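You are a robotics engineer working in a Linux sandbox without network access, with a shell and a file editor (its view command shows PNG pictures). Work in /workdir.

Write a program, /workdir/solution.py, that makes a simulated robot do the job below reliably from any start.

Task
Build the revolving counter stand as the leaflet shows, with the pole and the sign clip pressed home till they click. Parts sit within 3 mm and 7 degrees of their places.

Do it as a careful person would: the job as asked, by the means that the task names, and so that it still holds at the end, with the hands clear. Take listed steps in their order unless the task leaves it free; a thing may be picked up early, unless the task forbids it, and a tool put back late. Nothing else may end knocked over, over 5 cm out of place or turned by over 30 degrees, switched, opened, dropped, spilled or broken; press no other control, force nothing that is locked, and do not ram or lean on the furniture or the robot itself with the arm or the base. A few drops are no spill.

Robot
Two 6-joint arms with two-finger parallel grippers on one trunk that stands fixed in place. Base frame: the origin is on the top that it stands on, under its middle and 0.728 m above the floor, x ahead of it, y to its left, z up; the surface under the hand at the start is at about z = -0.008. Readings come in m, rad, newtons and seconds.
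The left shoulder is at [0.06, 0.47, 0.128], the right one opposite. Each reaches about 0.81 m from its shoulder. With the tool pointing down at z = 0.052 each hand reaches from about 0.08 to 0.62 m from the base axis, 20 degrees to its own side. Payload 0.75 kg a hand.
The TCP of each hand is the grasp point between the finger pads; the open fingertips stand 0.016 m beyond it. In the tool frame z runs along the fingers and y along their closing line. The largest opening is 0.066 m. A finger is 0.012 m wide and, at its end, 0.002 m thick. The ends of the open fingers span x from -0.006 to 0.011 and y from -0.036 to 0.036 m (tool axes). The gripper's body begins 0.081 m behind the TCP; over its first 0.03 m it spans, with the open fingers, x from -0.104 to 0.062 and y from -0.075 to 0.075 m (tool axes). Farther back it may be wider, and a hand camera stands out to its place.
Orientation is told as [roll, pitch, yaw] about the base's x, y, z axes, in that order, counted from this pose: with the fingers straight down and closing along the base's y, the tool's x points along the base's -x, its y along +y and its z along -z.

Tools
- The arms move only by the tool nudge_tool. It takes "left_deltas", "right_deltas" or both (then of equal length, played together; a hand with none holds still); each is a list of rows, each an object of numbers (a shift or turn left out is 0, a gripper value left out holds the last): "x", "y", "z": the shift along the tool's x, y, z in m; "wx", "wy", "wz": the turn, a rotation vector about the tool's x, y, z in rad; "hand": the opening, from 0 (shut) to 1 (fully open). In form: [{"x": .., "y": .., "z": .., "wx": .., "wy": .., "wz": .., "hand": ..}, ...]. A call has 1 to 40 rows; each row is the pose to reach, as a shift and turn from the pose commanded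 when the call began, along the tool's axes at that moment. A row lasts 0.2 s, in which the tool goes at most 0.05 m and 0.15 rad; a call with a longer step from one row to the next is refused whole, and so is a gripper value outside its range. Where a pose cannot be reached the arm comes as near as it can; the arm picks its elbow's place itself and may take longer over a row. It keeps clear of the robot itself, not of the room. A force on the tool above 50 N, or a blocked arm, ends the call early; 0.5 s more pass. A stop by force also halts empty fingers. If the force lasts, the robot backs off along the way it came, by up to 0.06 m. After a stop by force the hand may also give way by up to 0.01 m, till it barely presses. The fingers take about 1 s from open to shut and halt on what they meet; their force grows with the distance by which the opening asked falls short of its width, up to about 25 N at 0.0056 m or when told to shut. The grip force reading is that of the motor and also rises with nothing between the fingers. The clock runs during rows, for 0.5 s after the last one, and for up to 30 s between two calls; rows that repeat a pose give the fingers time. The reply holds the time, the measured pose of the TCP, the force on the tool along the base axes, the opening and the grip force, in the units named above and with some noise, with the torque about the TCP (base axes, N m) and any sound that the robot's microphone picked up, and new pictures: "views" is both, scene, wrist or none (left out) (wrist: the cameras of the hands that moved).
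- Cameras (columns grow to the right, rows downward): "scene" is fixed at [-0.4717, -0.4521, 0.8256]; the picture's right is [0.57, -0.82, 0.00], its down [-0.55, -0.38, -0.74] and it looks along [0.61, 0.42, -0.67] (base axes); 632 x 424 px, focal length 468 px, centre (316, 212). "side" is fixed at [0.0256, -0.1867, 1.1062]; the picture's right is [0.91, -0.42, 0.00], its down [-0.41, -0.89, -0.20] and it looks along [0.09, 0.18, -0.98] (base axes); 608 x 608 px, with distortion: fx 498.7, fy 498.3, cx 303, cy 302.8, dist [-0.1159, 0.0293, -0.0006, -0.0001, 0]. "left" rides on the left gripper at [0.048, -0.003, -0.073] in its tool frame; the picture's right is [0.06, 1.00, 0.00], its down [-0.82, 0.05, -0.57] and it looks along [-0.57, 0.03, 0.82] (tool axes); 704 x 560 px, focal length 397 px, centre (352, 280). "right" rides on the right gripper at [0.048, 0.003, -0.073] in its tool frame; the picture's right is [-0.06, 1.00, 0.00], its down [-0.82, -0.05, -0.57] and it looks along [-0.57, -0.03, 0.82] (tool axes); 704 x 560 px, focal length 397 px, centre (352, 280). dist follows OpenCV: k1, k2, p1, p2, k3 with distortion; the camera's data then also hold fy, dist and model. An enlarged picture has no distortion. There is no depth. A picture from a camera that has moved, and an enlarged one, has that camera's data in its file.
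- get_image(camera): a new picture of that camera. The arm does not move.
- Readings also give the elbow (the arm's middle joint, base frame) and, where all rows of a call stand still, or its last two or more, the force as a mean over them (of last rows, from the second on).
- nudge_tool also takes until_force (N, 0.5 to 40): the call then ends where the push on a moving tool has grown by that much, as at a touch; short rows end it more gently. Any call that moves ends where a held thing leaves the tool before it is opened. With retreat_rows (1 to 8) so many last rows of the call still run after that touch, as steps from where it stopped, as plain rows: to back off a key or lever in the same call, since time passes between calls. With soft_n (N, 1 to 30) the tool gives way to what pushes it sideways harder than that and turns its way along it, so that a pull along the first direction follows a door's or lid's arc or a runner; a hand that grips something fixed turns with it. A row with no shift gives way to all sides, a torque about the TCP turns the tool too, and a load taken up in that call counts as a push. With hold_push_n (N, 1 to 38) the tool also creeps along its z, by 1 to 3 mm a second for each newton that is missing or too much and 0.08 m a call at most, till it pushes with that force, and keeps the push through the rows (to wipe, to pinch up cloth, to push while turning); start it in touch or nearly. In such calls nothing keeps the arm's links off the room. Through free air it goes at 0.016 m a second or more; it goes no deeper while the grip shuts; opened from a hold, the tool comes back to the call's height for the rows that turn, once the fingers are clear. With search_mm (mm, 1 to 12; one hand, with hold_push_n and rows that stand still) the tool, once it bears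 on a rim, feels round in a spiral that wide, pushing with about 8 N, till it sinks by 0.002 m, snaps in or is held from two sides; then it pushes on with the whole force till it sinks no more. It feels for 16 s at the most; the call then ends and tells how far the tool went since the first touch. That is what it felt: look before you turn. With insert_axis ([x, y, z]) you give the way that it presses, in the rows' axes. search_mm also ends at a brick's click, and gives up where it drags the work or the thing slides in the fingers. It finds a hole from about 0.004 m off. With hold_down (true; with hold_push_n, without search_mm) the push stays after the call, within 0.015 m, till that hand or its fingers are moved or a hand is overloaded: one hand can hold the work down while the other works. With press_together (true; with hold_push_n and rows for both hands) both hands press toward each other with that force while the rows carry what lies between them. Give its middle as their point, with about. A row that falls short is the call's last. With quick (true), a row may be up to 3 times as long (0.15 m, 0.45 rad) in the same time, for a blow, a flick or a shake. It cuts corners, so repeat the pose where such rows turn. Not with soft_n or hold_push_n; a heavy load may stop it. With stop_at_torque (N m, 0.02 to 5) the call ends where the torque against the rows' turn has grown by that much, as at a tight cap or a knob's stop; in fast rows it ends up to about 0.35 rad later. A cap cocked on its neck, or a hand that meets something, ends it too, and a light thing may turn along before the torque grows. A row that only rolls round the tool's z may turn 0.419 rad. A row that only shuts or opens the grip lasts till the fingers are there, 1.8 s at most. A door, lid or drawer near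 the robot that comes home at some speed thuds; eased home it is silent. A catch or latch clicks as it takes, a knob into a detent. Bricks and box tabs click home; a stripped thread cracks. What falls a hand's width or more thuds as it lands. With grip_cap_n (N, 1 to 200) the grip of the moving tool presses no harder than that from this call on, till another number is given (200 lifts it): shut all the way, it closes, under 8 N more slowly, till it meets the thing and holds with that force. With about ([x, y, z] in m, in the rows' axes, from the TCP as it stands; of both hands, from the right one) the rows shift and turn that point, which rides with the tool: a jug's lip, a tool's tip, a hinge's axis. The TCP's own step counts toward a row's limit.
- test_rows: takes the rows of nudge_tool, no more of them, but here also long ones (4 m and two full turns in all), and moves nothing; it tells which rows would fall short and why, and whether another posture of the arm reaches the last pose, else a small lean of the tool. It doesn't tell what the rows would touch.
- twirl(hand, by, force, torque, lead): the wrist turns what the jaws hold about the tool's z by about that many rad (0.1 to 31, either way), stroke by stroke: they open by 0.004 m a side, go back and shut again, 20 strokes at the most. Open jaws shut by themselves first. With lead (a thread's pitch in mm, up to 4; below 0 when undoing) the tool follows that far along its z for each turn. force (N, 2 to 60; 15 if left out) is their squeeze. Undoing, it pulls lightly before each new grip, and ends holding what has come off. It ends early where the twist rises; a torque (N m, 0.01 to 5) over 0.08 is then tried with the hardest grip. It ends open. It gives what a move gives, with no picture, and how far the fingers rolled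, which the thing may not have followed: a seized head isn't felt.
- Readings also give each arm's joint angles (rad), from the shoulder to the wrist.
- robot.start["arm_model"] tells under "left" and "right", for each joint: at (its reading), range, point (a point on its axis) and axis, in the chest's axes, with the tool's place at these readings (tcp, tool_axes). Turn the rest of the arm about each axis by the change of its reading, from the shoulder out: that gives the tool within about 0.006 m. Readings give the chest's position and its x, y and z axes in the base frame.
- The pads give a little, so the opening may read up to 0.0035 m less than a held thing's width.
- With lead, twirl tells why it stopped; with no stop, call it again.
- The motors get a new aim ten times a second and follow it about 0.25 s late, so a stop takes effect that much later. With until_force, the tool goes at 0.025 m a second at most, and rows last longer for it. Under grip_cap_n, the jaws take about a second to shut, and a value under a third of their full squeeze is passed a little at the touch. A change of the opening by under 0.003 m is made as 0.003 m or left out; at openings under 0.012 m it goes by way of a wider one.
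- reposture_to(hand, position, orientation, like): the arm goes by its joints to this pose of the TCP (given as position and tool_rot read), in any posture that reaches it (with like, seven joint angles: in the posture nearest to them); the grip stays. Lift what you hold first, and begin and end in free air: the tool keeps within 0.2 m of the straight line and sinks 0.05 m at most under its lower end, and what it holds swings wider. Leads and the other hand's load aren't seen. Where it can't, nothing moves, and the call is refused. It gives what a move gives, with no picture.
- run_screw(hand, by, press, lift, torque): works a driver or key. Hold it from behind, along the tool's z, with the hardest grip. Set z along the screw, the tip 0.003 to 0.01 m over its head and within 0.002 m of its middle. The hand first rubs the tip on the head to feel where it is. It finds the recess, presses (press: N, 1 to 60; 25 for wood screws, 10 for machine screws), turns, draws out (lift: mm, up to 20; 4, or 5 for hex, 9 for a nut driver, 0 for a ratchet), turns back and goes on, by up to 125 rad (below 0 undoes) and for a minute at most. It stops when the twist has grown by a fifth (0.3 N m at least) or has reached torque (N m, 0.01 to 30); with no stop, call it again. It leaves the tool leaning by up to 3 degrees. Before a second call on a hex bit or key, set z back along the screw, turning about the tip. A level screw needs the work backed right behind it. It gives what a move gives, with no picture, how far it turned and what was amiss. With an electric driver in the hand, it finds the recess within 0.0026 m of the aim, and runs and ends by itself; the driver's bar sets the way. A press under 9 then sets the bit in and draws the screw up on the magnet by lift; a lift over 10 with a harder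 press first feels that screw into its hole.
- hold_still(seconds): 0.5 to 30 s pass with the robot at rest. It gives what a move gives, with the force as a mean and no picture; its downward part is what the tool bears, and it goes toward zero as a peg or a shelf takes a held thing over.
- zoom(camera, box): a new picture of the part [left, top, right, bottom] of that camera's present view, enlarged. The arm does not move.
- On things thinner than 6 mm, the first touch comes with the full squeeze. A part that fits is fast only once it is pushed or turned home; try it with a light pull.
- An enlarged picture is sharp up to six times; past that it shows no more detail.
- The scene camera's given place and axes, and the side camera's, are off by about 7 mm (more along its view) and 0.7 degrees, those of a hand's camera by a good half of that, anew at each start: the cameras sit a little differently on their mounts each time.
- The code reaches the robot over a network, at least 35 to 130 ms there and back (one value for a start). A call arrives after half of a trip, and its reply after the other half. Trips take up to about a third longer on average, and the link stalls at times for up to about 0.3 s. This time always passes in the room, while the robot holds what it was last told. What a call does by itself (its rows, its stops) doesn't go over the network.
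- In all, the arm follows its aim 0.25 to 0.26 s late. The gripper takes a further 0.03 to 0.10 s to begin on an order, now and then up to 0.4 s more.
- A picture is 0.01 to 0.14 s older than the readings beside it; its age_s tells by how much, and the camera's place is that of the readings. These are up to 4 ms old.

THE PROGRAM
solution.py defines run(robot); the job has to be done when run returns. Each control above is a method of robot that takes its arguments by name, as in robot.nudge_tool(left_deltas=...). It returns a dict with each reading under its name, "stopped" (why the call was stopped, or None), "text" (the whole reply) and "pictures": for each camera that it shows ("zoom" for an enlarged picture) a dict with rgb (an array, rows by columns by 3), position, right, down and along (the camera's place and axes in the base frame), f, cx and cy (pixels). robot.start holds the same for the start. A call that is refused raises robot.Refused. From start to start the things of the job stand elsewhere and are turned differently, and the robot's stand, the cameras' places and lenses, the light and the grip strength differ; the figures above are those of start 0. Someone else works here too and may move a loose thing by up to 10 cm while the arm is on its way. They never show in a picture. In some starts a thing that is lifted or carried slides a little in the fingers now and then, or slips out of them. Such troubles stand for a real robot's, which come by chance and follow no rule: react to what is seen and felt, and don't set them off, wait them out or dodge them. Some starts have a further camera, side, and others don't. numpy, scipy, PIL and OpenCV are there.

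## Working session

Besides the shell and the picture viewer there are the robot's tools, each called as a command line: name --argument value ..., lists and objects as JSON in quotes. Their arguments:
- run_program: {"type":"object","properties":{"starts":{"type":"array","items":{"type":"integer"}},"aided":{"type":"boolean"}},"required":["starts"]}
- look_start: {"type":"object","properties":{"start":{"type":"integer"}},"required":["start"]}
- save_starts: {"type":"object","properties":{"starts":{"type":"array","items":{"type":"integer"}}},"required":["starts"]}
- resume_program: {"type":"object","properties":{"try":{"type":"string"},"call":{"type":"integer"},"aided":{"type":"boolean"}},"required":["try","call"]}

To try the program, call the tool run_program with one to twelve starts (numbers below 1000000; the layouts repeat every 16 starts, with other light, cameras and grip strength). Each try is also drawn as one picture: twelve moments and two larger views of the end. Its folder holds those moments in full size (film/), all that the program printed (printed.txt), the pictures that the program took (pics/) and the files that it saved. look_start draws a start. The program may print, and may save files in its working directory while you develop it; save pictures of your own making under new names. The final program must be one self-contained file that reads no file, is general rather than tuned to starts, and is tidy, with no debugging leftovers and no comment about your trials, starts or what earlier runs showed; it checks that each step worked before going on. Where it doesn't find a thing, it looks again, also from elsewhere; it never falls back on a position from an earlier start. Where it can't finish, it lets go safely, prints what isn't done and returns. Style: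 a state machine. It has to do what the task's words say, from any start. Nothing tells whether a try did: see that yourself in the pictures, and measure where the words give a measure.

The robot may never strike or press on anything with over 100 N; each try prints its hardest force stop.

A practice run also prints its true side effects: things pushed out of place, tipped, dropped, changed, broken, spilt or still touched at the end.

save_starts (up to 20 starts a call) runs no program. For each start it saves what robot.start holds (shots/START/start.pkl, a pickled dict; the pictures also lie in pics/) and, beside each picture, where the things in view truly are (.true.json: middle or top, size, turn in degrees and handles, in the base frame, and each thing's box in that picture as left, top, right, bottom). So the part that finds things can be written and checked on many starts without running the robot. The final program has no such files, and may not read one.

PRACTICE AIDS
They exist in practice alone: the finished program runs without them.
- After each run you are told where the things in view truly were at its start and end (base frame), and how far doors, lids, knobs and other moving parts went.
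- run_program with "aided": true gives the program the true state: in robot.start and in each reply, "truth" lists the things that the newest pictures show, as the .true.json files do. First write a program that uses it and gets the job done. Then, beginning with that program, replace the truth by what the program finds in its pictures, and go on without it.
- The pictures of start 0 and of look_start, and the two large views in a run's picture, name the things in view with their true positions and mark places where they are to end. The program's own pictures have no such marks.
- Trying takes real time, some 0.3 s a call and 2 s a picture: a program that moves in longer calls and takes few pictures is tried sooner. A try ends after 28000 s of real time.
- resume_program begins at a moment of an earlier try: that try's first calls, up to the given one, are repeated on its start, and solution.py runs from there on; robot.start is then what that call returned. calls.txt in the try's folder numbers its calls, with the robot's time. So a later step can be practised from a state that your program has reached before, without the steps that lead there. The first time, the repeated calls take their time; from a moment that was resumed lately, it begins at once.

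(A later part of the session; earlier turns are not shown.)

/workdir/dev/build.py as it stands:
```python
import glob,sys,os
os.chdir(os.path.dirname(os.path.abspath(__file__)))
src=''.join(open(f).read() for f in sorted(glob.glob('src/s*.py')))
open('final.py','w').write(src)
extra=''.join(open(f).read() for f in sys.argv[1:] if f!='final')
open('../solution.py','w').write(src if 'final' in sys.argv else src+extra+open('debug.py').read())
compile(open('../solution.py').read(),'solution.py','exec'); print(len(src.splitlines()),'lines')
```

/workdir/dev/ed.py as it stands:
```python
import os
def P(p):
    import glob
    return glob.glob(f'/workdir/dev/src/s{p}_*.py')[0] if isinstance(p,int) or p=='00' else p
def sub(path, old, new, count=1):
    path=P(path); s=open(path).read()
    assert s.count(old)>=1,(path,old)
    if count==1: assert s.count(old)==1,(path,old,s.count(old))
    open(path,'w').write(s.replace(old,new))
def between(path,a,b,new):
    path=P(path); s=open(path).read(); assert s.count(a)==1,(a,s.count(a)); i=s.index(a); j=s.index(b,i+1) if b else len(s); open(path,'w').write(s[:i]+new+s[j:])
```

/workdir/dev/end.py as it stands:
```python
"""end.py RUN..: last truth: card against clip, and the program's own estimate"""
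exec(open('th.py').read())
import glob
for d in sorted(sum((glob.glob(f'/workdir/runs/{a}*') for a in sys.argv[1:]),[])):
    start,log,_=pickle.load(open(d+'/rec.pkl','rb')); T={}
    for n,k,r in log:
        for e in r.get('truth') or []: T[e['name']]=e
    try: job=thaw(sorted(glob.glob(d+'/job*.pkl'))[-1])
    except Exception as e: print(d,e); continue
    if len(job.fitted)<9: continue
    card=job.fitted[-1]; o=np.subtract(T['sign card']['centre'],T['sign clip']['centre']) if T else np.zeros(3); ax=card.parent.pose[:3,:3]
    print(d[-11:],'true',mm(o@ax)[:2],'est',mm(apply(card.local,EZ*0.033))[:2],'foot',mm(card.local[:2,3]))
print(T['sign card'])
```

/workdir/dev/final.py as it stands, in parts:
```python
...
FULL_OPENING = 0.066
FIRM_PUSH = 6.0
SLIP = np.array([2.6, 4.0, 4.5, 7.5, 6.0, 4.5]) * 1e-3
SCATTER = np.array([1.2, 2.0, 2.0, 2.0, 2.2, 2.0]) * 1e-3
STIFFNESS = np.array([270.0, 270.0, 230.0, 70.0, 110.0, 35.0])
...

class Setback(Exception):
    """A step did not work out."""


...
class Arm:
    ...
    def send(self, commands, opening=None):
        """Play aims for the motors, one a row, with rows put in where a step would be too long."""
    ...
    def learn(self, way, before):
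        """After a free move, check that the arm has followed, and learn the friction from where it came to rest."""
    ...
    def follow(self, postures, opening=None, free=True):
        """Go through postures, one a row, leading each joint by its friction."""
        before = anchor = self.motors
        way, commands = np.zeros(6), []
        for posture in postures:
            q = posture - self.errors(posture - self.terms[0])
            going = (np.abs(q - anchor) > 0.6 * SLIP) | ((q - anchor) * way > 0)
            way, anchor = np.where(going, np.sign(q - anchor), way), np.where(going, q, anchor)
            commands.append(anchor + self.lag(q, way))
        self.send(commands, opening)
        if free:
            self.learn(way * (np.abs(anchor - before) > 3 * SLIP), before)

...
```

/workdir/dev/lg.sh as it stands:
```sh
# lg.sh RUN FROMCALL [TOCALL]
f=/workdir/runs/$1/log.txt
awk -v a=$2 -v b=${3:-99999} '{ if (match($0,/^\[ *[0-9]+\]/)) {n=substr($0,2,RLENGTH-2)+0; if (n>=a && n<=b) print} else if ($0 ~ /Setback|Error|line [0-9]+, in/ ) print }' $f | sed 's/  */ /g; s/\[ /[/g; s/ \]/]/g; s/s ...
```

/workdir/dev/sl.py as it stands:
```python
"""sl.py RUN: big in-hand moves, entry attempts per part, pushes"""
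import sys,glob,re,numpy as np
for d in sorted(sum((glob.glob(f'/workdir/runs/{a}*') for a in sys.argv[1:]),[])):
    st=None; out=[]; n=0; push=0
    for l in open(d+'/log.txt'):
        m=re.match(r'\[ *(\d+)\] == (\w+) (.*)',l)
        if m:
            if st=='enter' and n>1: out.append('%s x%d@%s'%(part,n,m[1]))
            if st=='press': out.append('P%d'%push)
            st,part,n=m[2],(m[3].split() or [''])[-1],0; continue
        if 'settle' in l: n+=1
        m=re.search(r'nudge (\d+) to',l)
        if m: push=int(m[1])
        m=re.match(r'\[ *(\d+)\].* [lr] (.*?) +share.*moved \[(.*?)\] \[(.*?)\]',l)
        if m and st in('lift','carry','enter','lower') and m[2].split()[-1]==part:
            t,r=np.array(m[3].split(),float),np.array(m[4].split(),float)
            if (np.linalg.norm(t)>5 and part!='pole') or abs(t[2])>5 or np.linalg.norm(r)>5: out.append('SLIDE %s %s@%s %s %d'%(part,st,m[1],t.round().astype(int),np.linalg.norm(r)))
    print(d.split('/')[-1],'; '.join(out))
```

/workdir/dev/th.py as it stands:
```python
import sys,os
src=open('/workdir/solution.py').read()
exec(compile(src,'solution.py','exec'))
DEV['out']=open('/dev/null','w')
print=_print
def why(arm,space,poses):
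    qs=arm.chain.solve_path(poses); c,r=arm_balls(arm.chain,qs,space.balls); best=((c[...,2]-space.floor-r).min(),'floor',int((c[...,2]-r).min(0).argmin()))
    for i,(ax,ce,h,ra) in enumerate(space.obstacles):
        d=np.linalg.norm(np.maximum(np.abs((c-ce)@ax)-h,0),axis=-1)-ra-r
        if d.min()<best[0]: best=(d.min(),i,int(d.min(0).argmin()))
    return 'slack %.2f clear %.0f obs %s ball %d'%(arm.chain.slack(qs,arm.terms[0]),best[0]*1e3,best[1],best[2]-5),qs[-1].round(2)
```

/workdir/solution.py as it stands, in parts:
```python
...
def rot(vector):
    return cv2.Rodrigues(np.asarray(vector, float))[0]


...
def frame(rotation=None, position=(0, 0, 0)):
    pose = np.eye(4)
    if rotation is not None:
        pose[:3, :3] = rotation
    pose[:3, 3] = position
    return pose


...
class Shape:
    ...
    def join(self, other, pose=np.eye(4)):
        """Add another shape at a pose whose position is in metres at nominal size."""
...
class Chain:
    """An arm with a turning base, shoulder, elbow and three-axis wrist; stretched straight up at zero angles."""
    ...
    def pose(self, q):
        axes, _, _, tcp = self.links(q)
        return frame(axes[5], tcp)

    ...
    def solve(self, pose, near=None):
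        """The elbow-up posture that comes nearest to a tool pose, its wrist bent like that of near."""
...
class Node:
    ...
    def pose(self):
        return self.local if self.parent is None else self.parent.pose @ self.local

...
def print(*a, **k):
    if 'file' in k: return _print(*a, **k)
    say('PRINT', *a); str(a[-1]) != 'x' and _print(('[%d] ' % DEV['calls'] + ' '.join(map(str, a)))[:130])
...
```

```bash
cd /workdir/dev && for s in 124 126 130 132 127; do echo "== $s"; n=$(grep -n "== lower sign clip" ../runs/038_start$s/log.txt | tail -1 | sed 's/.*\[ *\([0-9]*\)\].*/\1/'); bash lg.sh 038_start$s $n $((n+12)) | cut -c1-520 | grep -v " v[0-9][0-9][0-9] " | head -16; done; cat pr.py
```

```text
== 124
[317] nudge to [0.2 -0.6 -0.3] [0.1 -0.4 -0.4] h 6.6 F [2. 11. 6.]
[317] == lower sign clip
[318] nudge to [0.2 -0.7 0.1] [0.3 -0.2 -0.9] h 2.5 F [4. 18. 8.]
[319] nudge to [-0. -0.7 -2.6] [0.1 0.1 -1.3] h 1.1 F [3. 18. 9.]
[320] nudge to [-0.1 -0.9 -4.] [-0.8 -0.1 -1.2] h 1.1 F [1. 12. 12.]
[321] nudge 2.5 to [-0.3 -0.9 -3.9] [-0.8 -0. -1.3] h 1.0 F [2. 8. 20.]
[322] nudge 5.0 to [-0.3 -0.8 -4.1] [-0.9 -0. -1.4] h 1.1 F [1. 8. 17.]
[323] == press sign clip
[324] nudge 8 to [0.1 -0.6 -2.] [-0.8 -0.2 -1.4] h 1.2 F [-2. -11. -0.]
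[325] nudge 14 to [0.2 -0.2 -2.] [-0.6 0.1 -1.7] h 1.2 F [-1. -12. -2.]
[326] nudge 20 to [-0.2 -0.9 -2.1] [-0.1 -0.4 -1.4] h 1.3 F [-3. -17. -8.]
[327] HEARD snap
[327] STOPPED stopped in row 4 (right hand): the force on the tool passed its limit at 50 N (the readings are from after the stop); the commanded pose
[327] PRINT While pressing, the right arm was stopped in row 4 (right hand): the force on the tool passed its limit at 50 N (the readings are from aft
[327] == release sign clip
[329] fingers 28.6 -> 28.6
== 126
[314] nudge to [0.4 0.4 -1.4] [0.4 -0.2 0.5] h 7.7 F [2. 11. 8.]
[314] == lower sign clip
[315] nudge to [0.2 0.9 -0.7] [0.7 0.1 0.2] h 4.4 F [3. 13. 8.]
[316] nudge to [-0. 0.1 -0.9] [0.4 -0.2 0.4] h 1.3 F [3. 17. 12.]
[317] nudge to [0.1 0.7 -3.8] [-0.1 -0.1 0.4] h 1.1 F [3. 21. 9.]
[318] nudge 2.5 to [-0. -0.6 -3.9] [-0.7 0.2 -0.1] h 1.0 F [1. 9. 19.]
[319] nudge 5.0 to [-0. 0.1 -3.8] [-0.6 0.2 -0.1] h 0.9 F [2. 15. 21.]
[320] == press sign clip
[321] nudge 8 to [0.1 -0.1 -2.4] [-0.3 -0.2 0.1] h 1.3 F [-5. -17. -7.]
[322] nudge 14 to [0.1 0.1 -1.9] [-0.7 0.2 -0.3] h 1.1 F [0. -1. 7.]
[323] nudge 20 to [-0. 0.5 -2.1] [-0.5 0.4 -0.4] h 1.2 F [0. -2. 3.]
[324] HEARD snap
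[324] STOPPED stopped in row 4 (right hand): the force on the tool passed its limit at 50 N (the readings are from after the stop); the commanded pose
[324] PRINT While pressing, the right arm was stopped in row 4 (right hand): the force on the tool passed its limit at 50 N (the readings are from aft
[324] == release sign clip
[326] fingers 28.8 -> 29.2
== 130
[319] nudge to [0.7 0.1 -0.5] [0. -0.3 0.6] h 7.2 F [1. 12. 7.]
[319] == lower sign clip
[320] nudge to [-0.4 0.7 -1.2] [0.2 0.1 0.5] h 4.5 F [3. 12. 8.]
[321] nudge to [-0.3 0.6 -1.5] [0.2 0.2 0.4] h 2.0 F [2. 11. 7.]
[322] nudge to [-0.5 -0.3 -3.9] [-0.3 0.3 0.4] h 1.9 F [3. 15. 10.]
[323] nudge 2.5 to [-0.4 -1. -3.8] [-0.7 0.3 0.3] h 1.7 F [2. 8. 17.]
[324] nudge 5.0 to [-0.7 -0.8 -3.9] [-0.8 0.1 0.7] h 1.6 F [2. 6. 15.]
[325] == press sign clip
[326] nudge 8 to [0.2 0. -2.2] [-0.6 0.3 0.2] h 1.8 F [-0. -5. 2.]
[327] nudge 14 to [0.2 -0.3 -2.1] [-0.3 0.1 0.5] h 1.9 F [-3. -15. -5.]
[328] nudge 20 to [0.1 -0.6 -2.] [-0.1 -0.2 0.7] h 1.9 F [-4. -16. -8.]
[329] HEARD snap
[329] STOPPED stopped in row 4 (right hand): the force on the tool passed its limit at 50 N (the readings are from after the stop); the commanded pose
[329] PRINT While pressing, the right arm was stopped in row 4 (right hand): the force on the tool passed its limit at 50 N (the readings are from aft
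[329] == release sign clip
[331] fingers 29.3 -> 29.1
== 132
[312] nudge to [-0.7 0.5 0.4] [-0. 0. 0.4] h 8.2 F [2. 9. 7.]
[312] == lower sign clip
[313] nudge to [0.4 0.4 -0.5] [-0.1 -0.4 0.5] h 4.7 F [2. 9. 7.]
[314] nudge to [-0.7 -0.5 -1.1] [-0. 0.2 0.1] h 1.8 F [0. 2. 7.]
[315] nudge to [-0.8 -0.6 -3.8] [-0.4 -0.4 0.7] h 1.6 F [2. 9. 12.]
[316] nudge 2.5 to [-0.5 -0.6 -4.] [-0.6 -0.1 0.3] h 1.5 F [1. 6. 17.]
[317] nudge 5.0 to [-0.1 0.2 -3.9] [-0.5 -0.2 0.1] h 1.4 F [0. -0. 8.]
[318] == press sign clip
[319] nudge 8 to [0.2 0.6 -2.2] [-0.5 -0.1 -0.2] h 1.6 F [-1. -7. 0.]
[320] nudge 14 to [-0. 0.7 -1.9] [-0.4 0.1 -0.4] h 1.5 F [-0. -1. 4.]
[321] nudge 20 to [-0.2 1.1 -2.2] [-0.5 -0. -0.4] h 1.7 F [0. -0. 2.]
[322] nudge 26 to [-0.2 0.1 -2.1] [-0.1 -0.1 -0.5] h 1.8 F [-1. -14. -6.]
[323] HEARD snap
[323] STOPPED stopped in row 5 (right hand): the force on the tool passed its limit at 50 N (the readings are from after the stop); the commanded pose
[323] PRINT While pressing, the right arm was stopped in row 5 (right hand): the force on the tool passed its limit at 50 N (the readings are from aft
[323] == release sign clip
== 127
[320] nudge 2.5 to [0.5 -0.2 5.] [1. -0.3 0.7] h 1.8 F [-2. -6. -2.]
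[320] == lower sign clip
[321] nudge to [0.3 -0.3 -3.6] [0.5 -0.1 0.7] h 1.4 F [2. 17. 5.]
[322] nudge 2.5 to [0.3 0.3 -4.2] [-0.2 0.2 0.5] h 1.5 F [4. 17. 8.]
[323] nudge 5.0 to [0.3 0.5 -3.8] [-0.3 0.2 0.6] h 1.3 F [2. 10. 15.]
[324] == press sign clip
[325] nudge 8 to [0.4 0.1 -2.] [-0.6 0.1 0.7] h 1.4 F [1. 0. 6.]
[326] nudge 14 to [0.1 -1. -2.1] [0.1 0.2 0.7] h 1.5 F [-1. -10. -2.]
[327] HEARD snap
[327] nudge 20 to [0.5 -0.2 -0.7] [0.3 -0.3 0.8] h 0.2 F [-2. -9. -2.]
[327] == release sign clip
[329] fingers 29.3 -> 29.4
[330] glide miss [-0.8 0.2 -2.] [-0.1 0.1 -0.1] F [3.3 15.6 4.8]
[330] == check sign clip
[332] == choose_hand sign card
import sys,glob,re,numpy as np
rows={}
for d in sorted(sum((glob.glob(f'/workdir/runs/{a}*') for a in sys.argv[1:]),[])):
    try: L=open(d+'/log.txt').read().splitlines()
    except: continue
    cur=None
    for l in L:
        m=re.search(r'== (\w+) (.*)',l)
        if m:
            if m[1]=='lower' and m[2] in('pole','sign clip'): cur=[d.split('start')[1],[]]; rows.setdefault(m[2],[]).append(cur)
            elif m[1]!='press': cur=None
        elif cur:
            m=re.search(r'nudge ([\d.]*) ?to.*F \[(.*)\]',l)
            if m: cur[1].append((float(m[1] or 0),np.linalg.norm(np.array(m[2].split(),float))))
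for k,v in rows.items():
    print(k,' '.join('%s:%g/%.0f'%(s,p[-1][0],max(f for _,f in p)) for s,p in v if p))
```

```bash
cd /workdir/dev && cat > cross.py <<'EOF'
import pickle, sys, glob, numpy as np
np.set_printoptions(precision=3, suppress=True, linewidth=200)
sys.path.insert(0, '..')
import solution as S
n=0
for d in sorted(sum((glob.glob(f'/workdir/runs/{a}*') for a in sys.argv[1:]),[])):
    try: start, log, _ = pickle.load(open(d+'/rec.pkl','rb'))
    except Exception: continue
    n+=1
    out=[]
    for side in ('left','right'):
        ch = S.Chain(start, side); q=np.array(start[side+'_joint angles'])[ch.slots]*ch.signs
        for i,(name,kw,r) in enumerate(log):
            if side+'_joint angles' not in r: continue
            q2=np.array(r[side+'_joint angles'])[ch.slots]*ch.signs
            if side+'_deltas' in kw and (q[4]*q2[4]<0 or 'out of reach' in r['text'] or abs(q2[4])<0.12):
                P=ch.pose(q); near=q; b=[]
                for row in kw[side+'_deltas']:
                    near=ch.solve(P@S.frame(S.rot([row['wx'],row['wy'],row['wz']]),[row['x'],row['y'],row['z']]),near); b.append(near[4])
                k=np.argmin(np.abs(b))
                out.append('%s@%d %s%s'%(side[0],i+1,np.array(b[max(k-1,0):k+2]),' SHORT' if 'out of reach' in r['text'] else ''))
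            q=q2
    if out: print(d[-12:],'; '.join(out))
print(n)
EOF
python3 cross.py 029 034 038
```

```text
034_start113 r@276 [ 0.0694 -0.0335 -0.1383]; r@286 [-0.0815 -0.0226  0.0368]
034_start115 r@299 [ 0.1433  0.0172 -0.1137]; r@309 [-0.062  -0.0092  0.0473]
034_start116 r@304 [ 0.0705 -0.0519 -0.168 ]; r@313 [-0.0533 -0.0065  0.0414]
034_start118 r@306 [ 0.0675 -0.0512 -0.1586]; r@314 [-0.0899  0.0047  0.1043]
034_start121 l@69 [0.5953 0.5521] SHORT
038_start127 r@297 [ 0.109   0.0316 -0.0485]; r@306 [-0.0564 -0.0157  0.0253]
038_start129 r@313 [ 0.0471 -0.0374 -0.12  ]; r@322 [-0.0261  0.0055  0.1211]
038_start130 r@298 [ 0.1271 -0.009  -0.1296]; r@306 [-0.0576 -0.0117 -0.0607]
038_start131 r@282 [ 0.1708  0.0362 -0.0993]; r@291 [-0.028   0.0225  0.0721]; r@319 [ 0.1148 -0.028  -0.1334]; r@327 [-0.1248 -0.024   0.0796] SHORT; r@329 [-0.012]; r@330 [-0.0192 -0.0345]; r@332 [-0.019]; r@333 [-0.0324 -0.0426]; r@335 [-0.019]; r@336 [-0.0314 -0.0446]; r@338 [-0.026]; r@339 [-0.0389 -0.053 ]; r@341 [-0.0261  0.0278]
038_start132 r@292 [ 0.1004 -0.0052 -0.1047]; r@301 [-0.0576 -0.0097  0.0384]
038_start134 r@289 [ 0.0788 -0.0421 -0.148 ]; r@299 [-0.1046 -0.004   0.11  ]
24
```

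```bash
cd /workdir/dev && cp -r src src_ctx11_0 && python3 - <<'EOF'
from ed import *
sub(55, '''FIRM_PUSH = 6.0
''', '''FIRM_PUSH = 6.0
LEAST_BEND = 0.06
''')
sub(55, '''class Setback(Exception):
''', '''def straddled(origin, commands):
    """Aims that keep off a straight wrist, where the robot loses its way, and pass it with that joint alone."""
    result = []
    for before, after in zip([origin] + commands, commands):
        bend, middle = np.copysign(LEAST_BEND, after[4]), (before + after) / 2
        if before[4] * after[4] < 0:
            result += [np.r_[middle[:4], each, middle[5]] for each in (-bend, bend)]
        result.append(np.r_[after[:4], max(after[4], bend, key=abs), after[5]])
    return result


class Setback(Exception):
''')
sub(55, '''        self.send(commands, opening)
        if free:
            self.learn(way * (np.abs''', '''        self.send(straddled(self.command, commands), opening)
        if free:
            self.learn(way * (np.abs''')
EOF
python3 build.py; bash lg.sh 034_start121 66 76 | cut -c1-330 | head -30
```

```text
2210 lines
[66] v025 l bearing ring 0.97 n 87 sur 2.8 moved [4. 3.3 -0.5] [-0.1 0.4 0.] off [5. 4.8 -1.]
[66] == grasp bearing ring
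[67] glide miss [0.1 -0.9 -1.6] [-0.1 -0.1 -0.1] F [-2.1 0.5 8.7]
[68] v026 l bearing ring 0.93 n 87 sur 1.2 moved [0.6 0.6 -0.1] [-0.1 0.1 0.] off [5.1 4.9 -0.5]
[69] SHORT ["left hand out of reach, approached as far as the arm can: row 1 (row 1: the arm would meet the robot's body; short by 0.004 m and 0.0 rad
[70] PRINT Setback: the left arm was short of its aim
[70] == recover bearing ring
[71] fingers 51.7 -> 51.6
[72] glide miss [-0.2 0.6 -1.] [-0.1 0.2 -0.2] F [1. -3.3 -9.2]
[72] == choose_hand bearing ring
[72] == approach bearing ring
[74] v027 l bearing ring 0.95 n 87 sur 0.2 moved [0. -0. -0.1] [-0. -0. 0.] off [5. 4.9 -0.5]
[74] == grasp bearing ring
[75] glide miss [-0.8 -1.8 1.3] [-0.2 0.1 -0.2] F [-1.4 -0.8 7.2]
[76] v028 l bearing ring 0.96 n 87 sur 1.1 moved [0.2 0.4 -0.] [-0. 0. -0.] off [5.2 5. -0.2]
```

run_program --starts '[131,136,137,138,139,140,141,142,143,144,145,147]' --aided true

```text
start 131: the program ran to its end; ended at 481 s after 355 calls; force stops 0; side effects: none; picture: runs/039_start131/film.png
truly, at the start (base frame, m): cast stand foot middle [0.132, 0.137, 0.015], turned -94.0 degrees; bearing ring middle [0.036, 0.291, -0.004], turned -119.0 degrees; hook hub middle [0.161, 0.297, 0.003], turned -42.0 degrees; display hook middle [0.076, -0.095, 0.016], turned -1.0 degrees; display hook middle [0.076, -0.143, 0.016], turned -1.0 degrees; display hook middle [0.075, -0.191, 0.016], turned -1.0 degrees; display hook middle [0.075, -0.239, 0.016], turned -1.0 degrees; sign card middle [0.232, -0.209, 0.028], turned -91.0 degrees; stand pole middle [0.248, 0.301, 0.121], turned -91.0 degrees; sign clip middle [0.169, -0.058, 0.009], turned -108.0 degrees; leaflet middle [0.426, -0.243, 0.123], turned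 -108.0 degrees; carton of carded spares middle [0.53, 0.589, 0.056], turned -95.0 degrees
truly, at the end (base frame, m): cast stand foot middle [0.132, 0.137, 0.015], turned -94.0 degrees; bearing ring middle [0.132, 0.137, 0.185], turned 106.0 degrees; hook hub middle [0.132, 0.137, 0.204], turned 74.0 degrees; display hook middle [0.071, 0.154, 0.216], turned 164.0 degrees; display hook middle [0.15, 0.198, 0.216], turned 74.0 degrees; display hook middle [0.193, 0.119, 0.216], turned -16.0 degrees; display hook middle [0.114, 0.076, 0.216], turned -106.0 degrees; sign card middle [0.134, 0.139, 0.299], turned -107.0 degrees; stand pole middle [0.132, 0.137, 0.134], turned -120.0 degrees; sign clip middle [0.132, 0.137, 0.262], turned -107.0 degrees; leaflet middle [0.426, -0.243, 0.123], turned -108.0 degrees
[355] The stand is built.

start 136: the program ran to its end; ended at 468 s after 354 calls; force stops 0; side effects: none; picture: runs/039_start136/film.png
truly, at the start (base frame, m): cast stand foot middle [0.181, 0.032, 0.025], turned -77.0 degrees; bearing ring middle [0.091, 0.199, 0.005], turned -94.0 degrees; hook hub middle [-0.007, 0.277, 0.012], turned -28.0 degrees; display hook middle [0.116, -0.152, 0.025], turned 6.0 degrees; display hook middle [0.121, -0.202, 0.025], turned 6.0 degrees; display hook middle [0.126, -0.252, 0.025], turned 6.0 degrees; display hook middle [0.131, -0.302, 0.025], turned 6.0 degrees; sign card middle [0.281, -0.251, 0.038], turned -84.0 degrees; stand pole middle [0.24, 0.258, 0.135], turned -84.0 degrees; sign clip middle [0.224, -0.152, 0.018], turned -97.0 degrees; leaflet middle [0.471, -0.282, 0.136], turned -79.0 degrees
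truly, at the end (base frame, m): cast stand foot middle [0.181, 0.032, 0.025], turned -77.0 degrees; bearing ring middle [0.18, 0.032, 0.202], turned -165.0 degrees; hook hub middle [0.18, 0.032, 0.222], turned 163.0 degrees; display hook middle [0.117, 0.051, 0.235], turned 163.0 degrees; display hook middle [0.2, 0.095, 0.235], turned 73.0 degrees; display hook middle [0.244, 0.013, 0.235], turned -17.0 degrees; display hook middle [0.161, -0.031, 0.237], turned -107.0 degrees; sign card middle [0.182, 0.032, 0.322], turned -108.0 degrees; stand pole middle [0.181, 0.032, 0.149], turned -112.0 degrees; sign clip middle [0.181, 0.032, 0.283], turned -108.0 degrees; leaflet middle [0.471, -0.282, 0.136], turned -79.0 degrees
[354] The stand is built.

start 137: the program ran to its end; ended at 559 s after 429 calls; force stops 0; side effects: none; picture: runs/039_start137/film.png
truly, at the start (base frame, m): cast stand foot middle [0.199, 0.068, 0.026], turned -80.0 degrees; bearing ring middle [0.052, 0.27, 0.005], turned -63.0 degrees; hook hub middle [0.213, 0.401, 0.013], turned -69.0 degrees; display hook middle [0.11, -0.123, 0.026], turned 3.0 degrees; display hook middle [0.113, -0.174, 0.026], turned 3.0 degrees; display hook middle [0.116, -0.225, 0.026], turned 3.0 degrees; display hook middle [0.119, -0.277, 0.026], turned 3.0 degrees; sign card middle [0.27, -0.231, 0.04], turned -87.0 degrees; stand pole middle [0.252, 0.279, 0.138], turned -87.0 degrees; sign clip middle [0.263, -0.095, 0.019], turned -83.0 degrees; leaflet middle [0.479, -0.074, 0.134], turned -74.0 degrees; carton of carded spares middle [0.515, 0.585, 0.046], turned -91.0 degrees
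truly, at the end (base frame, m): cast stand foot middle [0.199, 0.068, 0.026], turned -80.0 degrees; bearing ring middle [0.199, 0.069, 0.206], turned -130.0 degrees; hook hub middle [0.199, 0.069, 0.227], turned -21.0 degrees; display hook middle [0.136, 0.092, 0.24], turned 159.0 degrees; display hook middle [0.223, 0.132, 0.24], turned 69.0 degrees; display hook middle [0.262, 0.045, 0.24], turned -21.0 degrees; display hook middle [0.175, 0.006, 0.241], turned -111.0 degrees; sign card middle [0.201, 0.068, 0.328], turned -111.0 degrees; stand pole middle [0.199, 0.068, 0.152], turned -122.0 degrees; sign clip middle [0.199, 0.068, 0.288], turned -111.0 degrees
[215] Setback: the right arm was stopped in row 5 (right hand): the held thing left the tool; the commanded pose is now the measur
[429] The stand is built.

start 138: the program ran to its end; ended at 449 s after 359 calls; force stops 0; side effects: none; picture: runs/039_start138/film.png
truly, at the start (base frame, m): cast stand foot middle [0.165, -0.008, 0.02], turned -98.0 degrees; bearing ring middle [0.181, 0.207, 0.002], turned -72.0 degrees; hook hub middle [0.193, 0.329, 0.008], turned -93.0 degrees; display hook middle [0.08, -0.175, 0.02], turned -2.0 degrees; display hook middle [0.078, -0.22, 0.02], turned -2.0 degrees; display hook middle [0.076, -0.265, 0.02], turned -2.0 degrees; display hook middle [0.075, -0.311, 0.02], turned -2.0 degrees; sign card middle [0.234, -0.289, 0.032], turned -92.0 degrees; stand pole middle [0.265, 0.22, 0.119], turned -92.0 degrees; sign clip middle [0.222, -0.157, 0.014], turned -95.0 degrees; leaflet middle [0.465, -0.31, 0.137], turned -107.0 degrees
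truly, at the end (base frame, m): cast stand foot middle [0.165, -0.008, 0.02], turned -98.0 degrees; bearing ring middle [0.164, -0.008, 0.179], turned 143.0 degrees; hook hub middle [0.164, -0.008, 0.197], turned -18.0 degrees; display hook middle [0.108, 0.009, 0.209], turned 162.0 degrees; display hook middle [0.183, 0.048, 0.209], turned 72.0 degrees; display hook middle [0.221, -0.026, 0.209], turned -18.0 degrees; display hook middle [0.146, -0.065, 0.209], turned -108.0 degrees; sign card middle [0.166, -0.008, 0.287], turned -108.0 degrees; stand pole middle [0.165, -0.008, 0.131], turned -131.0 degrees; sign clip middle [0.165, -0.008, 0.251], turned -108.0 degrees; leaflet middle [0.465, -0.31, 0.137], turned -107.0 degrees
[359] The stand is built.

start 139: the program ran to its end; ended at 477 s after 365 calls; force stops 0; side effects: none; picture: runs/039_start139/film.png
truly, at the start (base frame, m): cast stand foot middle [0.184, 0.045, 0.027], turned -99.0 degrees; bearing ring middle [-0.017, 0.09, 0.006], turned -111.0 degrees; hook hub middle [0.139, 0.273, 0.014], turned -46.0 degrees; display hook middle [0.086, -0.151, 0.027], turned 4.0 degrees; display hook middle [0.09, -0.202, 0.027], turned 4.0 degrees; display hook middle [0.093, -0.253, 0.027], turned 4.0 degrees; display hook middle [0.096, -0.304, 0.027], turned 4.0 degrees; sign card middle [0.247, -0.258, 0.041], turned -86.0 degrees; stand pole middle [0.226, 0.252, 0.139], turned -86.0 degrees; sign clip middle [0.193, -0.114, 0.02], turned -107.0 degrees; leaflet middle [0.479, -0.118, 0.125], turned -72.0 degrees
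truly, at the end (base frame, m): cast stand foot middle [0.184, 0.045, 0.027], turned -99.0 degrees; bearing ring middle [0.184, 0.046, 0.207], turned 99.0 degrees; hook hub middle [0.184, 0.045, 0.228], turned 160.0 degrees; display hook middle [0.121, 0.068, 0.241], turned 160.0 degrees; display hook middle [0.207, 0.109, 0.241], turned 70.0 degrees; display hook middle [0.248, 0.022, 0.241], turned -20.0 degrees; display hook middle [0.161, -0.018, 0.241], turned -110.0 degrees; sign card middle [0.185, 0.044, 0.329], turned -110.0 degrees; stand pole middle [0.184, 0.045, 0.153], turned -104.0 degrees; sign clip middle [0.184, 0.045, 0.289], turned -110.0 degrees; leaflet middle [0.479, -0.118, 0.125], turned -72.0 degrees
[365] The stand is built.

start 140: the program ran to its end; ended at 468 s after 359 calls; force stops 0; side effects: none; picture: runs/039_start140/film.png
truly, at the start (base frame, m): cast stand foot middle [0.19, 0.072, 0.023], turned -85.0 degrees; bearing ring middle [-0.014, 0.174, 0.004], turned -95.0 degrees; hook hub middle [0.152, 0.247, 0.011], turned -105.0 degrees; display hook middle [0.06, -0.14, 0.023], turned -6.0 degrees; display hook middle [0.056, -0.187, 0.023], turned -6.0 degrees; display hook middle [0.051, -0.234, 0.023], turned -6.0 degrees; display hook middle [0.046, -0.28, 0.023], turned -6.0 degrees; sign card middle [0.209, -0.266, 0.035], turned -96.0 degrees; stand pole middle [0.268, 0.241, 0.126], turned -96.0 degrees; sign clip middle [0.186, -0.143, 0.016], turned -86.0 degrees; leaflet middle [0.462, -0.238, 0.121], turned -105.0 degrees
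truly, at the end (base frame, m): cast stand foot middle [0.19, 0.072, 0.023], turned -85.0 degrees; bearing ring middle [0.191, 0.072, 0.188], turned -140.0 degrees; hook hub middle [0.191, 0.073, 0.207], turned 157.0 degrees; display hook middle [0.134, 0.097, 0.219], turned 157.0 degrees; display hook middle [0.215, 0.13, 0.219], turned 67.0 degrees; display hook middle [0.247, 0.048, 0.219], turned -24.0 degrees; display hook middle [0.166, 0.016, 0.219], turned -113.0 degrees; sign card middle [0.19, 0.073, 0.3], turned -113.0 degrees; stand pole middle [0.19, 0.072, 0.138], turned -122.0 degrees; sign clip middle [0.19, 0.072, 0.263], turned -113.0 degrees; leaflet middle [0.462, -0.238, 0.121], turned -105.0 degrees
[359] The stand is built.

start 141: the program ran to its end; ended at 459 s after 358 calls; force stops 0; side effects: none; picture: runs/039_start141/film.png
truly, at the start (base frame, m): cast stand foot middle [0.191, 0.046, 0.022], turned -85.0 degrees; bearing ring middle [0.215, 0.267, 0.004], turned -109.0 degrees; hook hub middle [0.039, 0.311, 0.01], turned -95.0 degrees; display hook middle [0.077, -0.172, 0.022], turned -6.0 degrees; display hook middle [0.072, -0.216, 0.022], turned -6.0 degrees; display hook middle [0.068, -0.26, 0.022], turned -6.0 degrees; display hook middle [0.063, -0.305, 0.022], turned -6.0 degrees; sign card middle [0.228, -0.294, 0.034], turned -96.0 degrees; stand pole middle [0.287, 0.212, 0.119], turned -96.0 degrees; sign clip middle [0.221, -0.104, 0.016], turned -81.0 degrees; leaflet middle [0.443, -0.221, 0.131], turned -98.0 degrees
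truly, at the end (base frame, m): cast stand foot middle [0.191, 0.046, 0.022], turned -85.0 degrees; bearing ring middle [0.191, 0.046, 0.178], turned 162.0 degrees; hook hub middle [0.191, 0.047, 0.195], turned 70.0 degrees; display hook middle [0.136, 0.067, 0.207], turned 160.0 degrees; display hook middle [0.212, 0.101, 0.207], turned 70.0 degrees; display hook middle [0.246, 0.026, 0.207], turned -20.0 degrees; display hook middle [0.171, -0.008, 0.207], turned -110.0 degrees; sign card middle [0.191, 0.047, 0.283], turned 69.0 degrees; stand pole middle [0.191, 0.046, 0.131], turned -118.0 degrees; sign clip middle [0.191, 0.046, 0.249], turned -110.0 degrees; leaflet middle [0.443, -0.221, 0.131], turned -98.0 degrees
[358] The stand is built.

start 142: the program ran to its end; ended at 456 s after 365 calls; force stops 0; side effects: none; picture: runs/039_start142/film.png
truly, at the start (base frame, m): cast stand foot middle [0.158, 0.094, 0.016], turned -96.0 degrees; bearing ring middle [0.161, 0.233, -0.003], turned -77.0 degrees; hook hub middle [0.019, 0.337, 0.004], turned -83.0 degrees; display hook middle [0.06, -0.149, 0.016], turned -3.0 degrees; display hook middle [0.057, -0.196, 0.016], turned -3.0 degrees; display hook middle [0.055, -0.243, 0.016], turned -3.0 degrees; display hook middle [0.052, -0.291, 0.016], turned -3.0 degrees; sign card middle [0.21, -0.268, 0.028], turned -93.0 degrees; stand pole middle [0.25, 0.24, 0.119], turned -93.0 degrees; sign clip middle [0.187, -0.126, 0.009], turned -61.0 degrees; leaflet middle [0.434, -0.28, 0.131], turned -77.0 degrees; carton of carded spares middle [0.545, 0.515, 0.06], turned -97.0 degrees
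truly, at the end (base frame, m): cast stand foot middle [0.158, 0.094, 0.016], turned -96.0 degrees; bearing ring middle [0.158, 0.094, 0.183], turned 136.0 degrees; hook hub middle [0.158, 0.094, 0.201], turned -14.0 degrees; display hook middle [0.098, 0.109, 0.214], turned 166.0 degrees; display hook middle [0.174, 0.154, 0.214], turned 76.0 degrees; display hook middle [0.219, 0.078, 0.214], turned -14.0 degrees; display hook middle [0.142, 0.033, 0.214], turned -104.0 degrees; sign card middle [0.16, 0.094, 0.295], turned 76.0 degrees; stand pole middle [0.158, 0.094, 0.132], turned -116.0 degrees; sign clip middle [0.158, 0.094, 0.258], turned -104.0 degrees; leaflet middle [0.434, -0.28, 0.131], turned -77.0 degrees
[365] The stand is built.

start 143: the program ran to its end; ended at 432 s after 348 calls; force stops 0; side effects: none; picture: runs/039_start143/film.png
truly, at the start (base frame, m): cast stand foot middle [0.17, 0.07, 0.021], turned -76.0 degrees; bearing ring middle [0.003, 0.133, 0.001], turned -78.0 degrees; hook hub middle [0.107, 0.218, 0.009], turned -83.0 degrees; display hook middle [0.08, -0.157, 0.022], turned 4.0 degrees; display hook middle [0.084, -0.206, 0.022], turned 4.0 degrees; display hook middle [0.087, -0.256, 0.022], turned 4.0 degrees; display hook middle [0.091, -0.306, 0.022], turned 4.0 degrees; sign card middle [0.243, -0.26, 0.035], turned -86.0 degrees; stand pole middle [0.217, 0.249, 0.131], turned -86.0 degrees; sign clip middle [0.205, -0.094, 0.014], turned -119.0 degrees; leaflet middle [0.396, -0.258, 0.121], turned -89.0 degrees
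truly, at the end (base frame, m): cast stand foot middle [0.17, 0.07, 0.021], turned -76.0 degrees; bearing ring middle [0.169, 0.07, 0.197], turned -138.0 degrees; hook hub middle [0.17, 0.07, 0.217], turned 162.0 degrees; display hook middle [0.107, 0.089, 0.23], turned 162.0 degrees; display hook middle [0.189, 0.132, 0.23], turned 72.0 degrees; display hook middle [0.232, 0.05, 0.23], turned -18.0 degrees; display hook middle [0.149, 0.007, 0.23], turned -108.0 degrees; sign card middle [0.169, 0.07, 0.316], turned -108.0 degrees; stand pole middle [0.17, 0.07, 0.144], turned -110.0 degrees; sign clip middle [0.17, 0.07, 0.277], turned -107.0 degrees; leaflet middle [0.396, -0.258, 0.121], turned -89.0 degrees
[348] The stand is built.

start 144: the program ran to its end; ended at 468 s after 361 calls; force stops 0; side effects: none; picture: runs/039_start144/film.png
truly, at the start (base frame, m): cast stand foot middle [0.186, 0.063, 0.016], turned -113.0 degrees; bearing ring middle [0.041, 0.188, -0.002], turned -108.0 degrees; hook hub middle [0.092, 0.336, 0.005], turned -42.0 degrees; display hook middle [0.087, -0.149, 0.016], turned -1.0 degrees; display hook middle [0.086, -0.194, 0.016], turned -1.0 degrees; display hook middle [0.085, -0.24, 0.016], turned -1.0 degrees; display hook middle [0.084, -0.285, 0.016], turned -1.0 degrees; sign card middle [0.244, -0.26, 0.028], turned -91.0 degrees; stand pole middle [0.266, 0.249, 0.115], turned -91.0 degrees; sign clip middle [0.164, -0.162, 0.01], turned -83.0 degrees; carton of carded spares middle [0.552, 0.533, 0.042], turned -95.0 degrees; leaflet middle [0.423, -0.351, 0.134], turned -101.0 degrees
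truly, at the end (base frame, m): cast stand foot middle [0.186, 0.063, 0.016], turned -113.0 degrees; bearing ring middle [0.186, 0.064, 0.175], turned 136.0 degrees; hook hub middle [0.185, 0.063, 0.193], turned -18.0 degrees; display hook middle [0.129, 0.082, 0.204], turned 162.0 degrees; display hook middle [0.203, 0.12, 0.204], turned 72.0 degrees; display hook middle [0.242, 0.046, 0.204], turned -18.0 degrees; display hook middle [0.167, 0.007, 0.204], turned -108.0 degrees; sign card middle [0.184, 0.063, 0.282], turned -108.0 degrees; stand pole middle [0.186, 0.063, 0.127], turned -125.0 degrees; sign clip middle [0.186, 0.063, 0.247], turned -108.0 degrees; leaflet middle [0.423, -0.351, 0.134], turned -101.0 degrees
[106] Setback: the hub is not where it was
[361] The stand is built.

start 145: the program ran to its end; ended at 472 s after 369 calls; force stops 0; side effects: none; picture: runs/039_start145/film.png
truly, at the start (base frame, m): cast stand foot middle [0.156, 0.086, 0.016], turned -98.0 degrees; bearing ring middle [-0.004, 0.162, -0.003], turned -74.0 degrees; hook hub middle [0.026, 0.296, 0.004], turned -36.0 degrees; display hook middle [0.088, -0.159, 0.016], turned 7.0 degrees; display hook middle [0.093, -0.205, 0.016], turned 7.0 degrees; display hook middle [0.099, -0.252, 0.016], turned 7.0 degrees; display hook middle [0.105, -0.299, 0.016], turned 7.0 degrees; sign card middle [0.257, -0.25, 0.029], turned -83.0 degrees; stand pole middle [0.208, 0.258, 0.119], turned -83.0 degrees; sign clip middle [0.117, -0.089, 0.01], turned -99.0 degrees; leaflet middle [0.452, -0.208, 0.125], turned -92.0 degrees; carton of carded spares middle [0.451, 0.58, 0.04], turned -87.0 degrees
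truly, at the end (base frame, m): cast stand foot middle [0.244, 0.088, 0.016], turned -98.0 degrees; bearing ring middle [0.244, 0.088, 0.181], turned -114.0 degrees; hook hub middle [0.244, 0.088, 0.2], turned -24.0 degrees; display hook middle [0.188, 0.113, 0.212], turned 156.0 degrees; display hook middle [0.269, 0.145, 0.212], turned 66.0 degrees; display hook middle [0.301, 0.064, 0.212], turned -23.0 degrees; display hook middle [0.219, 0.032, 0.212], turned -114.0 degrees; sign card middle [0.243, 0.087, 0.293], turned -114.0 degrees; stand pole middle [0.244, 0.088, 0.131], turned -92.0 degrees; sign clip middle [0.244, 0.088, 0.256], turned -114.0 degrees; leaflet middle [0.452, -0.208, 0.125], turned -92.0 degrees
[46] Setback: the foot is not where it was
[369] The stand is built.

start 147: the program ran to its end; ended at 446 s after 349 calls; force stops 0; side effects: none; picture: runs/039_start147/film.png
truly, at the start (base frame, m): cast stand foot middle [0.132, 0.137, 0.015], turned -94.0 degrees; bearing ring middle [0.036, 0.291, -0.004], turned -119.0 degrees; hook hub middle [0.161, 0.297, 0.003], turned -42.0 degrees; display hook middle [0.076, -0.095, 0.016], turned -1.0 degrees; display hook middle [0.076, -0.143, 0.016], turned -1.0 degrees; display hook middle [0.075, -0.191, 0.016], turned -1.0 degrees; display hook middle [0.075, -0.239, 0.016], turned -1.0 degrees; sign card middle [0.232, -0.209, 0.028], turned -91.0 degrees; stand pole middle [0.248, 0.301, 0.121], turned -91.0 degrees; sign clip middle [0.169, -0.058, 0.009], turned -108.0 degrees; leaflet middle [0.426, -0.243, 0.123], turned -108.0 degrees
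truly, at the end (base frame, m): cast stand foot middle [0.132, 0.137, 0.015], turned -94.0 degrees; bearing ring middle [0.131, 0.136, 0.185], turned -162.0 degrees; hook hub middle [0.131, 0.136, 0.204], turned 78.0 degrees; display hook middle [0.069, 0.149, 0.216], turned 168.0 degrees; display hook middle [0.144, 0.199, 0.216], turned 78.0 degrees; display hook middle [0.193, 0.124, 0.216], turned -12.0 degrees; display hook middle [0.118, 0.074, 0.216], turned -102.0 degrees; sign card middle [0.133, 0.136, 0.299], turned -101.0 degrees; stand pole middle [0.132, 0.137, 0.134], turned -117.0 degrees; sign clip middle [0.132, 0.137, 0.262], turned -101.0 degrees; leaflet middle [0.426, -0.243, 0.123], turned -108.0 degrees
[349] The stand is built.
```

```bash
cd /workdir/dev && python3 end.py 039; python3 cross.py 039; python3 sl.py 039; s=131; n=$(grep -n "== enter sign card" ../runs/039_start$s/log.txt | tail -1 | sed 's/.*\[ *\([0-9]*\)\].*/\1/'); bash lg.sh 039_start$s $n | cut -c1-150 | grep -v "hub\|stand pole\| pole\|ring" | tail -42
```

```text
39_start131 true [ 2.5 -1.4] est [ 1.6 -1.7] foot [ 1.6 -0. ]
39_start136 true [ 0.2 -0.7] est [ 0.4 -0.4] foot [ 0.5 -0.2]
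39_start137 true [ 0.8 -1.7] est [ 0.9 -1.2] foot [0.8 0.1]
39_start138 true [ 0.4 -0.9] est [ 0.5 -0.8] foot [ 0.4 -0. ]
39_start139 true [-0.6 -1.1] est [-0.4 -1.3] foot [-0.5  0.1]
39_start140 true [0.7 0.7] est [0.2 0.4] foot [0.3 0. ]
39_start141 true [0.9 0.6] est [0.8 0.4] foot [1.  0.1]
39_start142 true [ 0.5 -1.7] est [ 0.2 -1.2] foot [0.3 0.2]
39_start143 true [-0.3  1. ] est [-0.5  0.7] foot [-0.5  0. ]
39_start144 true [-0.5  2.1] est [-0.4  1.5] foot [-0.7 -0.2]
39_start145 true [-1.5  0.9] est [-0.3  0.8] foot [-0.3 -0. ]
39_start147 true [-0.7 -0.9] est [ 0.3 -1.1] foot [0.3 0. ]
{'name': 'sign card', 'centre': [0.133, 0.136, 0.299], 'size': [0.11, 0.002, 0.066], 'yaw': -101.0, 'tilt': 3, 'foot_top_z': [0.266, 0.333]}
039_start131 r@282 [ 0.0623 -0.0605 -0.0605]; r@291 [-0.0553 -0.0553  0.0648]
039_start143 r@280 [ 0.0602  0.0596 -0.0631]; r@288 [-0.0614  0.0591  0.0593]
039_start145 r@301 [-0.0518 -0.0514 -0.1242]; r@309 [0.0585 0.0585 0.072 ]
039_start147 r@281 [ 0.0586  0.0583 -0.0619]; r@289 [0.0573 0.0573 0.0985]
12
039_start131 P20; SLIDE card carry@333 [ -9   0 -13] 3; SLIDE card carry@333 [-12  -6  -7] 0; SLIDE card enter@336 [27  0 11] 18
039_start136 P20; SLIDE clip carry@299 [3 0 5] 0
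039_start137 P8
039_start138 SLIDE pole lift@34 [ 4 -1 26] 0; SLIDE pole lift@36 [ 3 -2 25] 0; P14
039_start139 P14; SLIDE card carry@344 [3 0 5] 0; SLIDE card carry@344 [-1 -5  3] 0
039_start140 P14; SLIDE hub lift@108 [25  0 10] 49; P20
039_start141 P20
039_start142 P20; P14
039_start143 
039_start144 P14
039_start145 SLIDE pole lift@34 [ 0 -1 31] 0; SLIDE pole carry@41 [ 2  1 -5] 0
039_start147 SLIDE pole lift@34 [ 1  0 41] 0; P20
[334] glide miss [1.2 -0.1 -1.3] [-0.1 -0.2 -0.1] F [-0.6 10.4 7.4]
[334] == enter sign card
[336] v113 r sign clip 0.88 n 124 sur 1.1 moved [-0.2 0.5 0.] [0.1 -0.1 -0.] off [-4.7 1.3 -0.5]
[336] v114 l sign clip 0.66 n 187 sur 0.5 moved [0.1 -0.1 -0.2] [-0. -0. 0.2] off [-4.8 1.3 -0.5]
[336] v113 r sign card 0.89 n 46 sur 1.4 moved [26.6 0.1 11.3] [-0. 18.2 0.2] off [-4.3 3.6 -14.2]
[336] v114 l sign card REJECTED 0.67 merit 0.47 n 184/218
[336] TRIAL sign card 14 of 68 [0.5 0.52 0.75] max 0.78
[344] settle 8 from [2.8 6.3 22.1] to [-0.6 0.3 0.] [2.9 -1.9 -1.]
[345] nudge to [0.1 -0.5 -3.6] [2.4 -1.8 -1.2] h 17.3 F [-1. 5. 4.]
[346] nudge 2.5 to [0.7 -2.1 9.9] [3.5 -2. -1.4] h 3.4 F [-2. -0. 3.]
[346] == lower sign card
[347] nudge to [0.9 0.5 -1.1] [3.4 -2.2 -1.5] h 0.8 F [-1. 19. 3.]
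[348] v115 r sign card 0.80 n 93 sur 0.8 moved [-3.2 0.2 1.4] [-0.2 -3.4 -0.2] off [-3.6 8.2 -11.9]
[348] == release sign card
[350] fingers 26.5 -> 26.3
[351] glide miss [-0.1 1.3 1.7] [0.2 0.3 -0.3] F [0.4 15.5 1.4]
[351] == check sign card
[353] v116 r sign clip 0.91 n 94 sur 1.8 moved [-0.7 0.2 1.5] [-0.3 0. -0.3] off [-4.5 2.7 -0.4]
[353] v117 l sign clip 0.89 n 124 sur 1.6 moved [0.1 0.1 -0.3] [-0.3 -0.1 -0.1] off [-4.8 1.7 -0.3]
[353] v116 r sign card 0.83 n 50 sur 2.6 moved [-3.6 -0.2 5.4] [-1.1 0.4 2.7] off [-3.4 5.1 -0.6]
[353] v117 l sign card 0.68 n 203 sur 1.5 moved [0.3 2.5 -1.4] [1.4 2.5 -0.8] off [-4. 1.9 -0.4]
[353] TRIAL sign card 1 of 3 [0.66 0.75 0.79] max 0.79
[353] == finish sign card
[355] PRINT The stand is built.
[355] scale 0.9900 +- 0.0011 table -8.7
[355] left offsets [0.3 -0.6 -0.1 -0.1 1.2 1.2] flex [0. 1.8 1.4 -8.5 -8.9 0.] learned [5.1 3.2 3.9 2.3 0.9 2.] [0.2 -6.4 -2.7 -2.1 -3.9 0.6]
[355] right offsets [0.4 0.1 -0.2 0.2 -0.2 3.3] flex [0. 0. -0.4 -4.7 -0.7 0.] learned [2.3 6.5 3.7 1.1 -3.1 8.] [-2.1 -5.6 -1.4 -8. -5.7 -2.7]
[355] hook [133.9 160.5 216.7] yaw 74.3 tilt [-0.2 2.6] off [-4.7 2.9 0.5]
[355] hook [108.2 146.1 216.7] yaw 166.2 tilt [-0.9 0.7] off [-3.5 2.1 1.5]
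[355] hook [122.4 119.9 217.4] yaw -105.9 tilt [-1.2 -1.2] off [-3.1 3.6 1.9]
[355] hook [148.4 134.4 216.9] yaw -16.5 tilt [1. -0.] off [-4.5 3.5 1.8]
[355] sign clip [128.1 139.9 243.3] yaw 73.3 tilt [-0.1 -0.1] off [-3.9 2.9 -0.2]
[355] sign card [128.5 141.5 266.1] yaw 73.1 tilt [2.6 -0.9] off [-4. 1.9 -0.4]
[355] foot [128.1 139.9 -8.5] yaw -0.0 tilt [-0.1 -0.1] off [-3.9 2.8 1.3]
[355] leaflet off [-3.5 -0.1] dyaw 0.3 dwidth -8.2
[355] real 651 s, cpu 77 s
```

```bash
cd /workdir/dev && bash lg.sh 039_start137 208 275 | cut -c1-170 | grep -v "^\[[0-9 ]*\] *v[0-9]" | head -90
```

```text
[208] TRIAL hook 1 of 2 [0.89 0.89] max 0.89
[208] == choose_hand hook
[208] == approach hook
[210] == grasp hook
[211] glide miss [2.5 1.8 1.4] [0.2 -0.1 0.2] F [3.4 2. 5.4]
[213] glide miss [1.1 0.6 0.5] [0.1 -0.1 -0.2] F [2.3 1.1 6.5]
[213] settle 0 from [1.1 0.6 0.5] to [1.1 0.6 0.5] [0.1 -0.1 -0.2]
[214] fingers 0.0 -> 18.1
[214] == lift hook
[215] STOPPED stopped in row 5 (right hand): the held thing left the tool; the commanded pose is now the measured one
[215] PRINT Setback: the right arm was stopped in row 5 (right hand): the held thing left the tool; the commanded pose is now the measured one
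[215] == recover hook
[216] fingers 0.0 -> 0.0
[216] == choose_hand hook
[216] == approach hook
[219] == grasp hook
[220] glide miss [-0.6 0.5 -0.9] [-0.1 0.1 0.1] F [2.8 2.5 6.7]
[222] glide miss [-0.5 -0.1 -0.5] [-0.1 -0. 0.] F [2.2 2.7 6.]
[222] settle 0 from [-0.5 -0.1 -0.5] to [-0.5 -0.1 -0.5] [-0.1 -0. 0.]
[223] fingers 0.0 -> 18.1
[223] == lift hook
[224] glide miss [0.4 1.7 -0.8] [-0.1 -0.1 -0.4] F [-2.6 -0.5 -9.8]
[225] == carry hook
[231] TRIAL hub 1 of 2 [0.91 0.91] max 0.91
[232] glide miss [-0.3 0.3 -3.1] [-0.2 -0.1 -0.] F [2.5 9.4 7.6]
[232] == enter hook
[235] settle 1 from [-0.1 0.4 -7.] to [0.6 -0. 0.5] [0. 0.3 -0.]
[236] nudge to [1.7 -0.1 0.4] [0. -0.3 -0.] h 16.9 F [1. 11. 8.]
[237] nudge to [-0.5 0. -1.] [-0. 0.1 0.6] h 13.9 F [3. 9. 7.]
[238] nudge to [-0.4 0.3 0.5] [0.1 -0. 0.9] h 9.4 F [4. 11. 8.]
[238] == lower hook
[239] nudge to [-0.4 -0.4 -1.6] [-0. 0. 1.] h 7.0 F [2. 10. 7.]
[240] nudge to [-0.3 0. -2.5] [0.2 0.2 0.6] h 5.5 F [1. 10. 8.]
[241] nudge to [-0.1 0. -2.9] [0.2 0.2 0.5] h 4.4 F [2. 9. 8.]
[242] nudge 2.5 to [0.1 0.4 2.] [0.7 0.4 0.1] h -1.6 F [-2. -1. 8.]
[243] == release hook
[245] fingers 33.1 -> 33.1
[246] glide miss [-0.5 -0.1 0.] [0.1 0.2 -0.1] F [1.6 -0.7 -8.4]
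[246] == check hook
[248] == choose_hand hook
[249] == turn_hub hook
[252] glide miss [0.3 0.8 0.6] [0.2 0.1 -0.2] F [0.7 2.3 7.3]
[255] TRIAL hook 1 of 2 [0.87 0.88] max 0.88
[255] == choose_hand hook
[255] == approach hook
[257] == grasp hook
[258] glide miss [-1. 0.8 1.] [0. 0.3 -0.2] F [2.4 2. 6.6]
[260] glide miss [-1. -0.2 0.5] [-0.1 0. -0.1] F [3.6 1.4 7.6]
[260] settle 0 from [-1. -0.2 0.5] to [-1. -0.2 0.5] [-0.1 0. -0.1]
[261] fingers 0.0 -> 18.1
[261] == lift hook
[262] glide miss [-0.4 -0.7 0.3] [-0.1 0.3 -0.1] F [-1.3 0.5 -10.4]
[263] == carry hook
[265] TRIAL hook 1 of 2 [0.86 0.9] max 0.90
[268] TRIAL hub 1 of 2 [0.89 0.9] max 0.90
[269] glide miss [0.9 0.3 1.] [0.4 -0. 0.] F [-4.1 -20.7 -13.4]
[269] == enter hook
[274] settle 3 from [1. 0.4 -4.8] to [0.5 0.2 0.8] [0.5 -0.7 0.3]
[275] nudge to [-0. -0.2 2.5] [0.9 -0.4 -0.1] h 14.5 F [4. 16. 10.]
```

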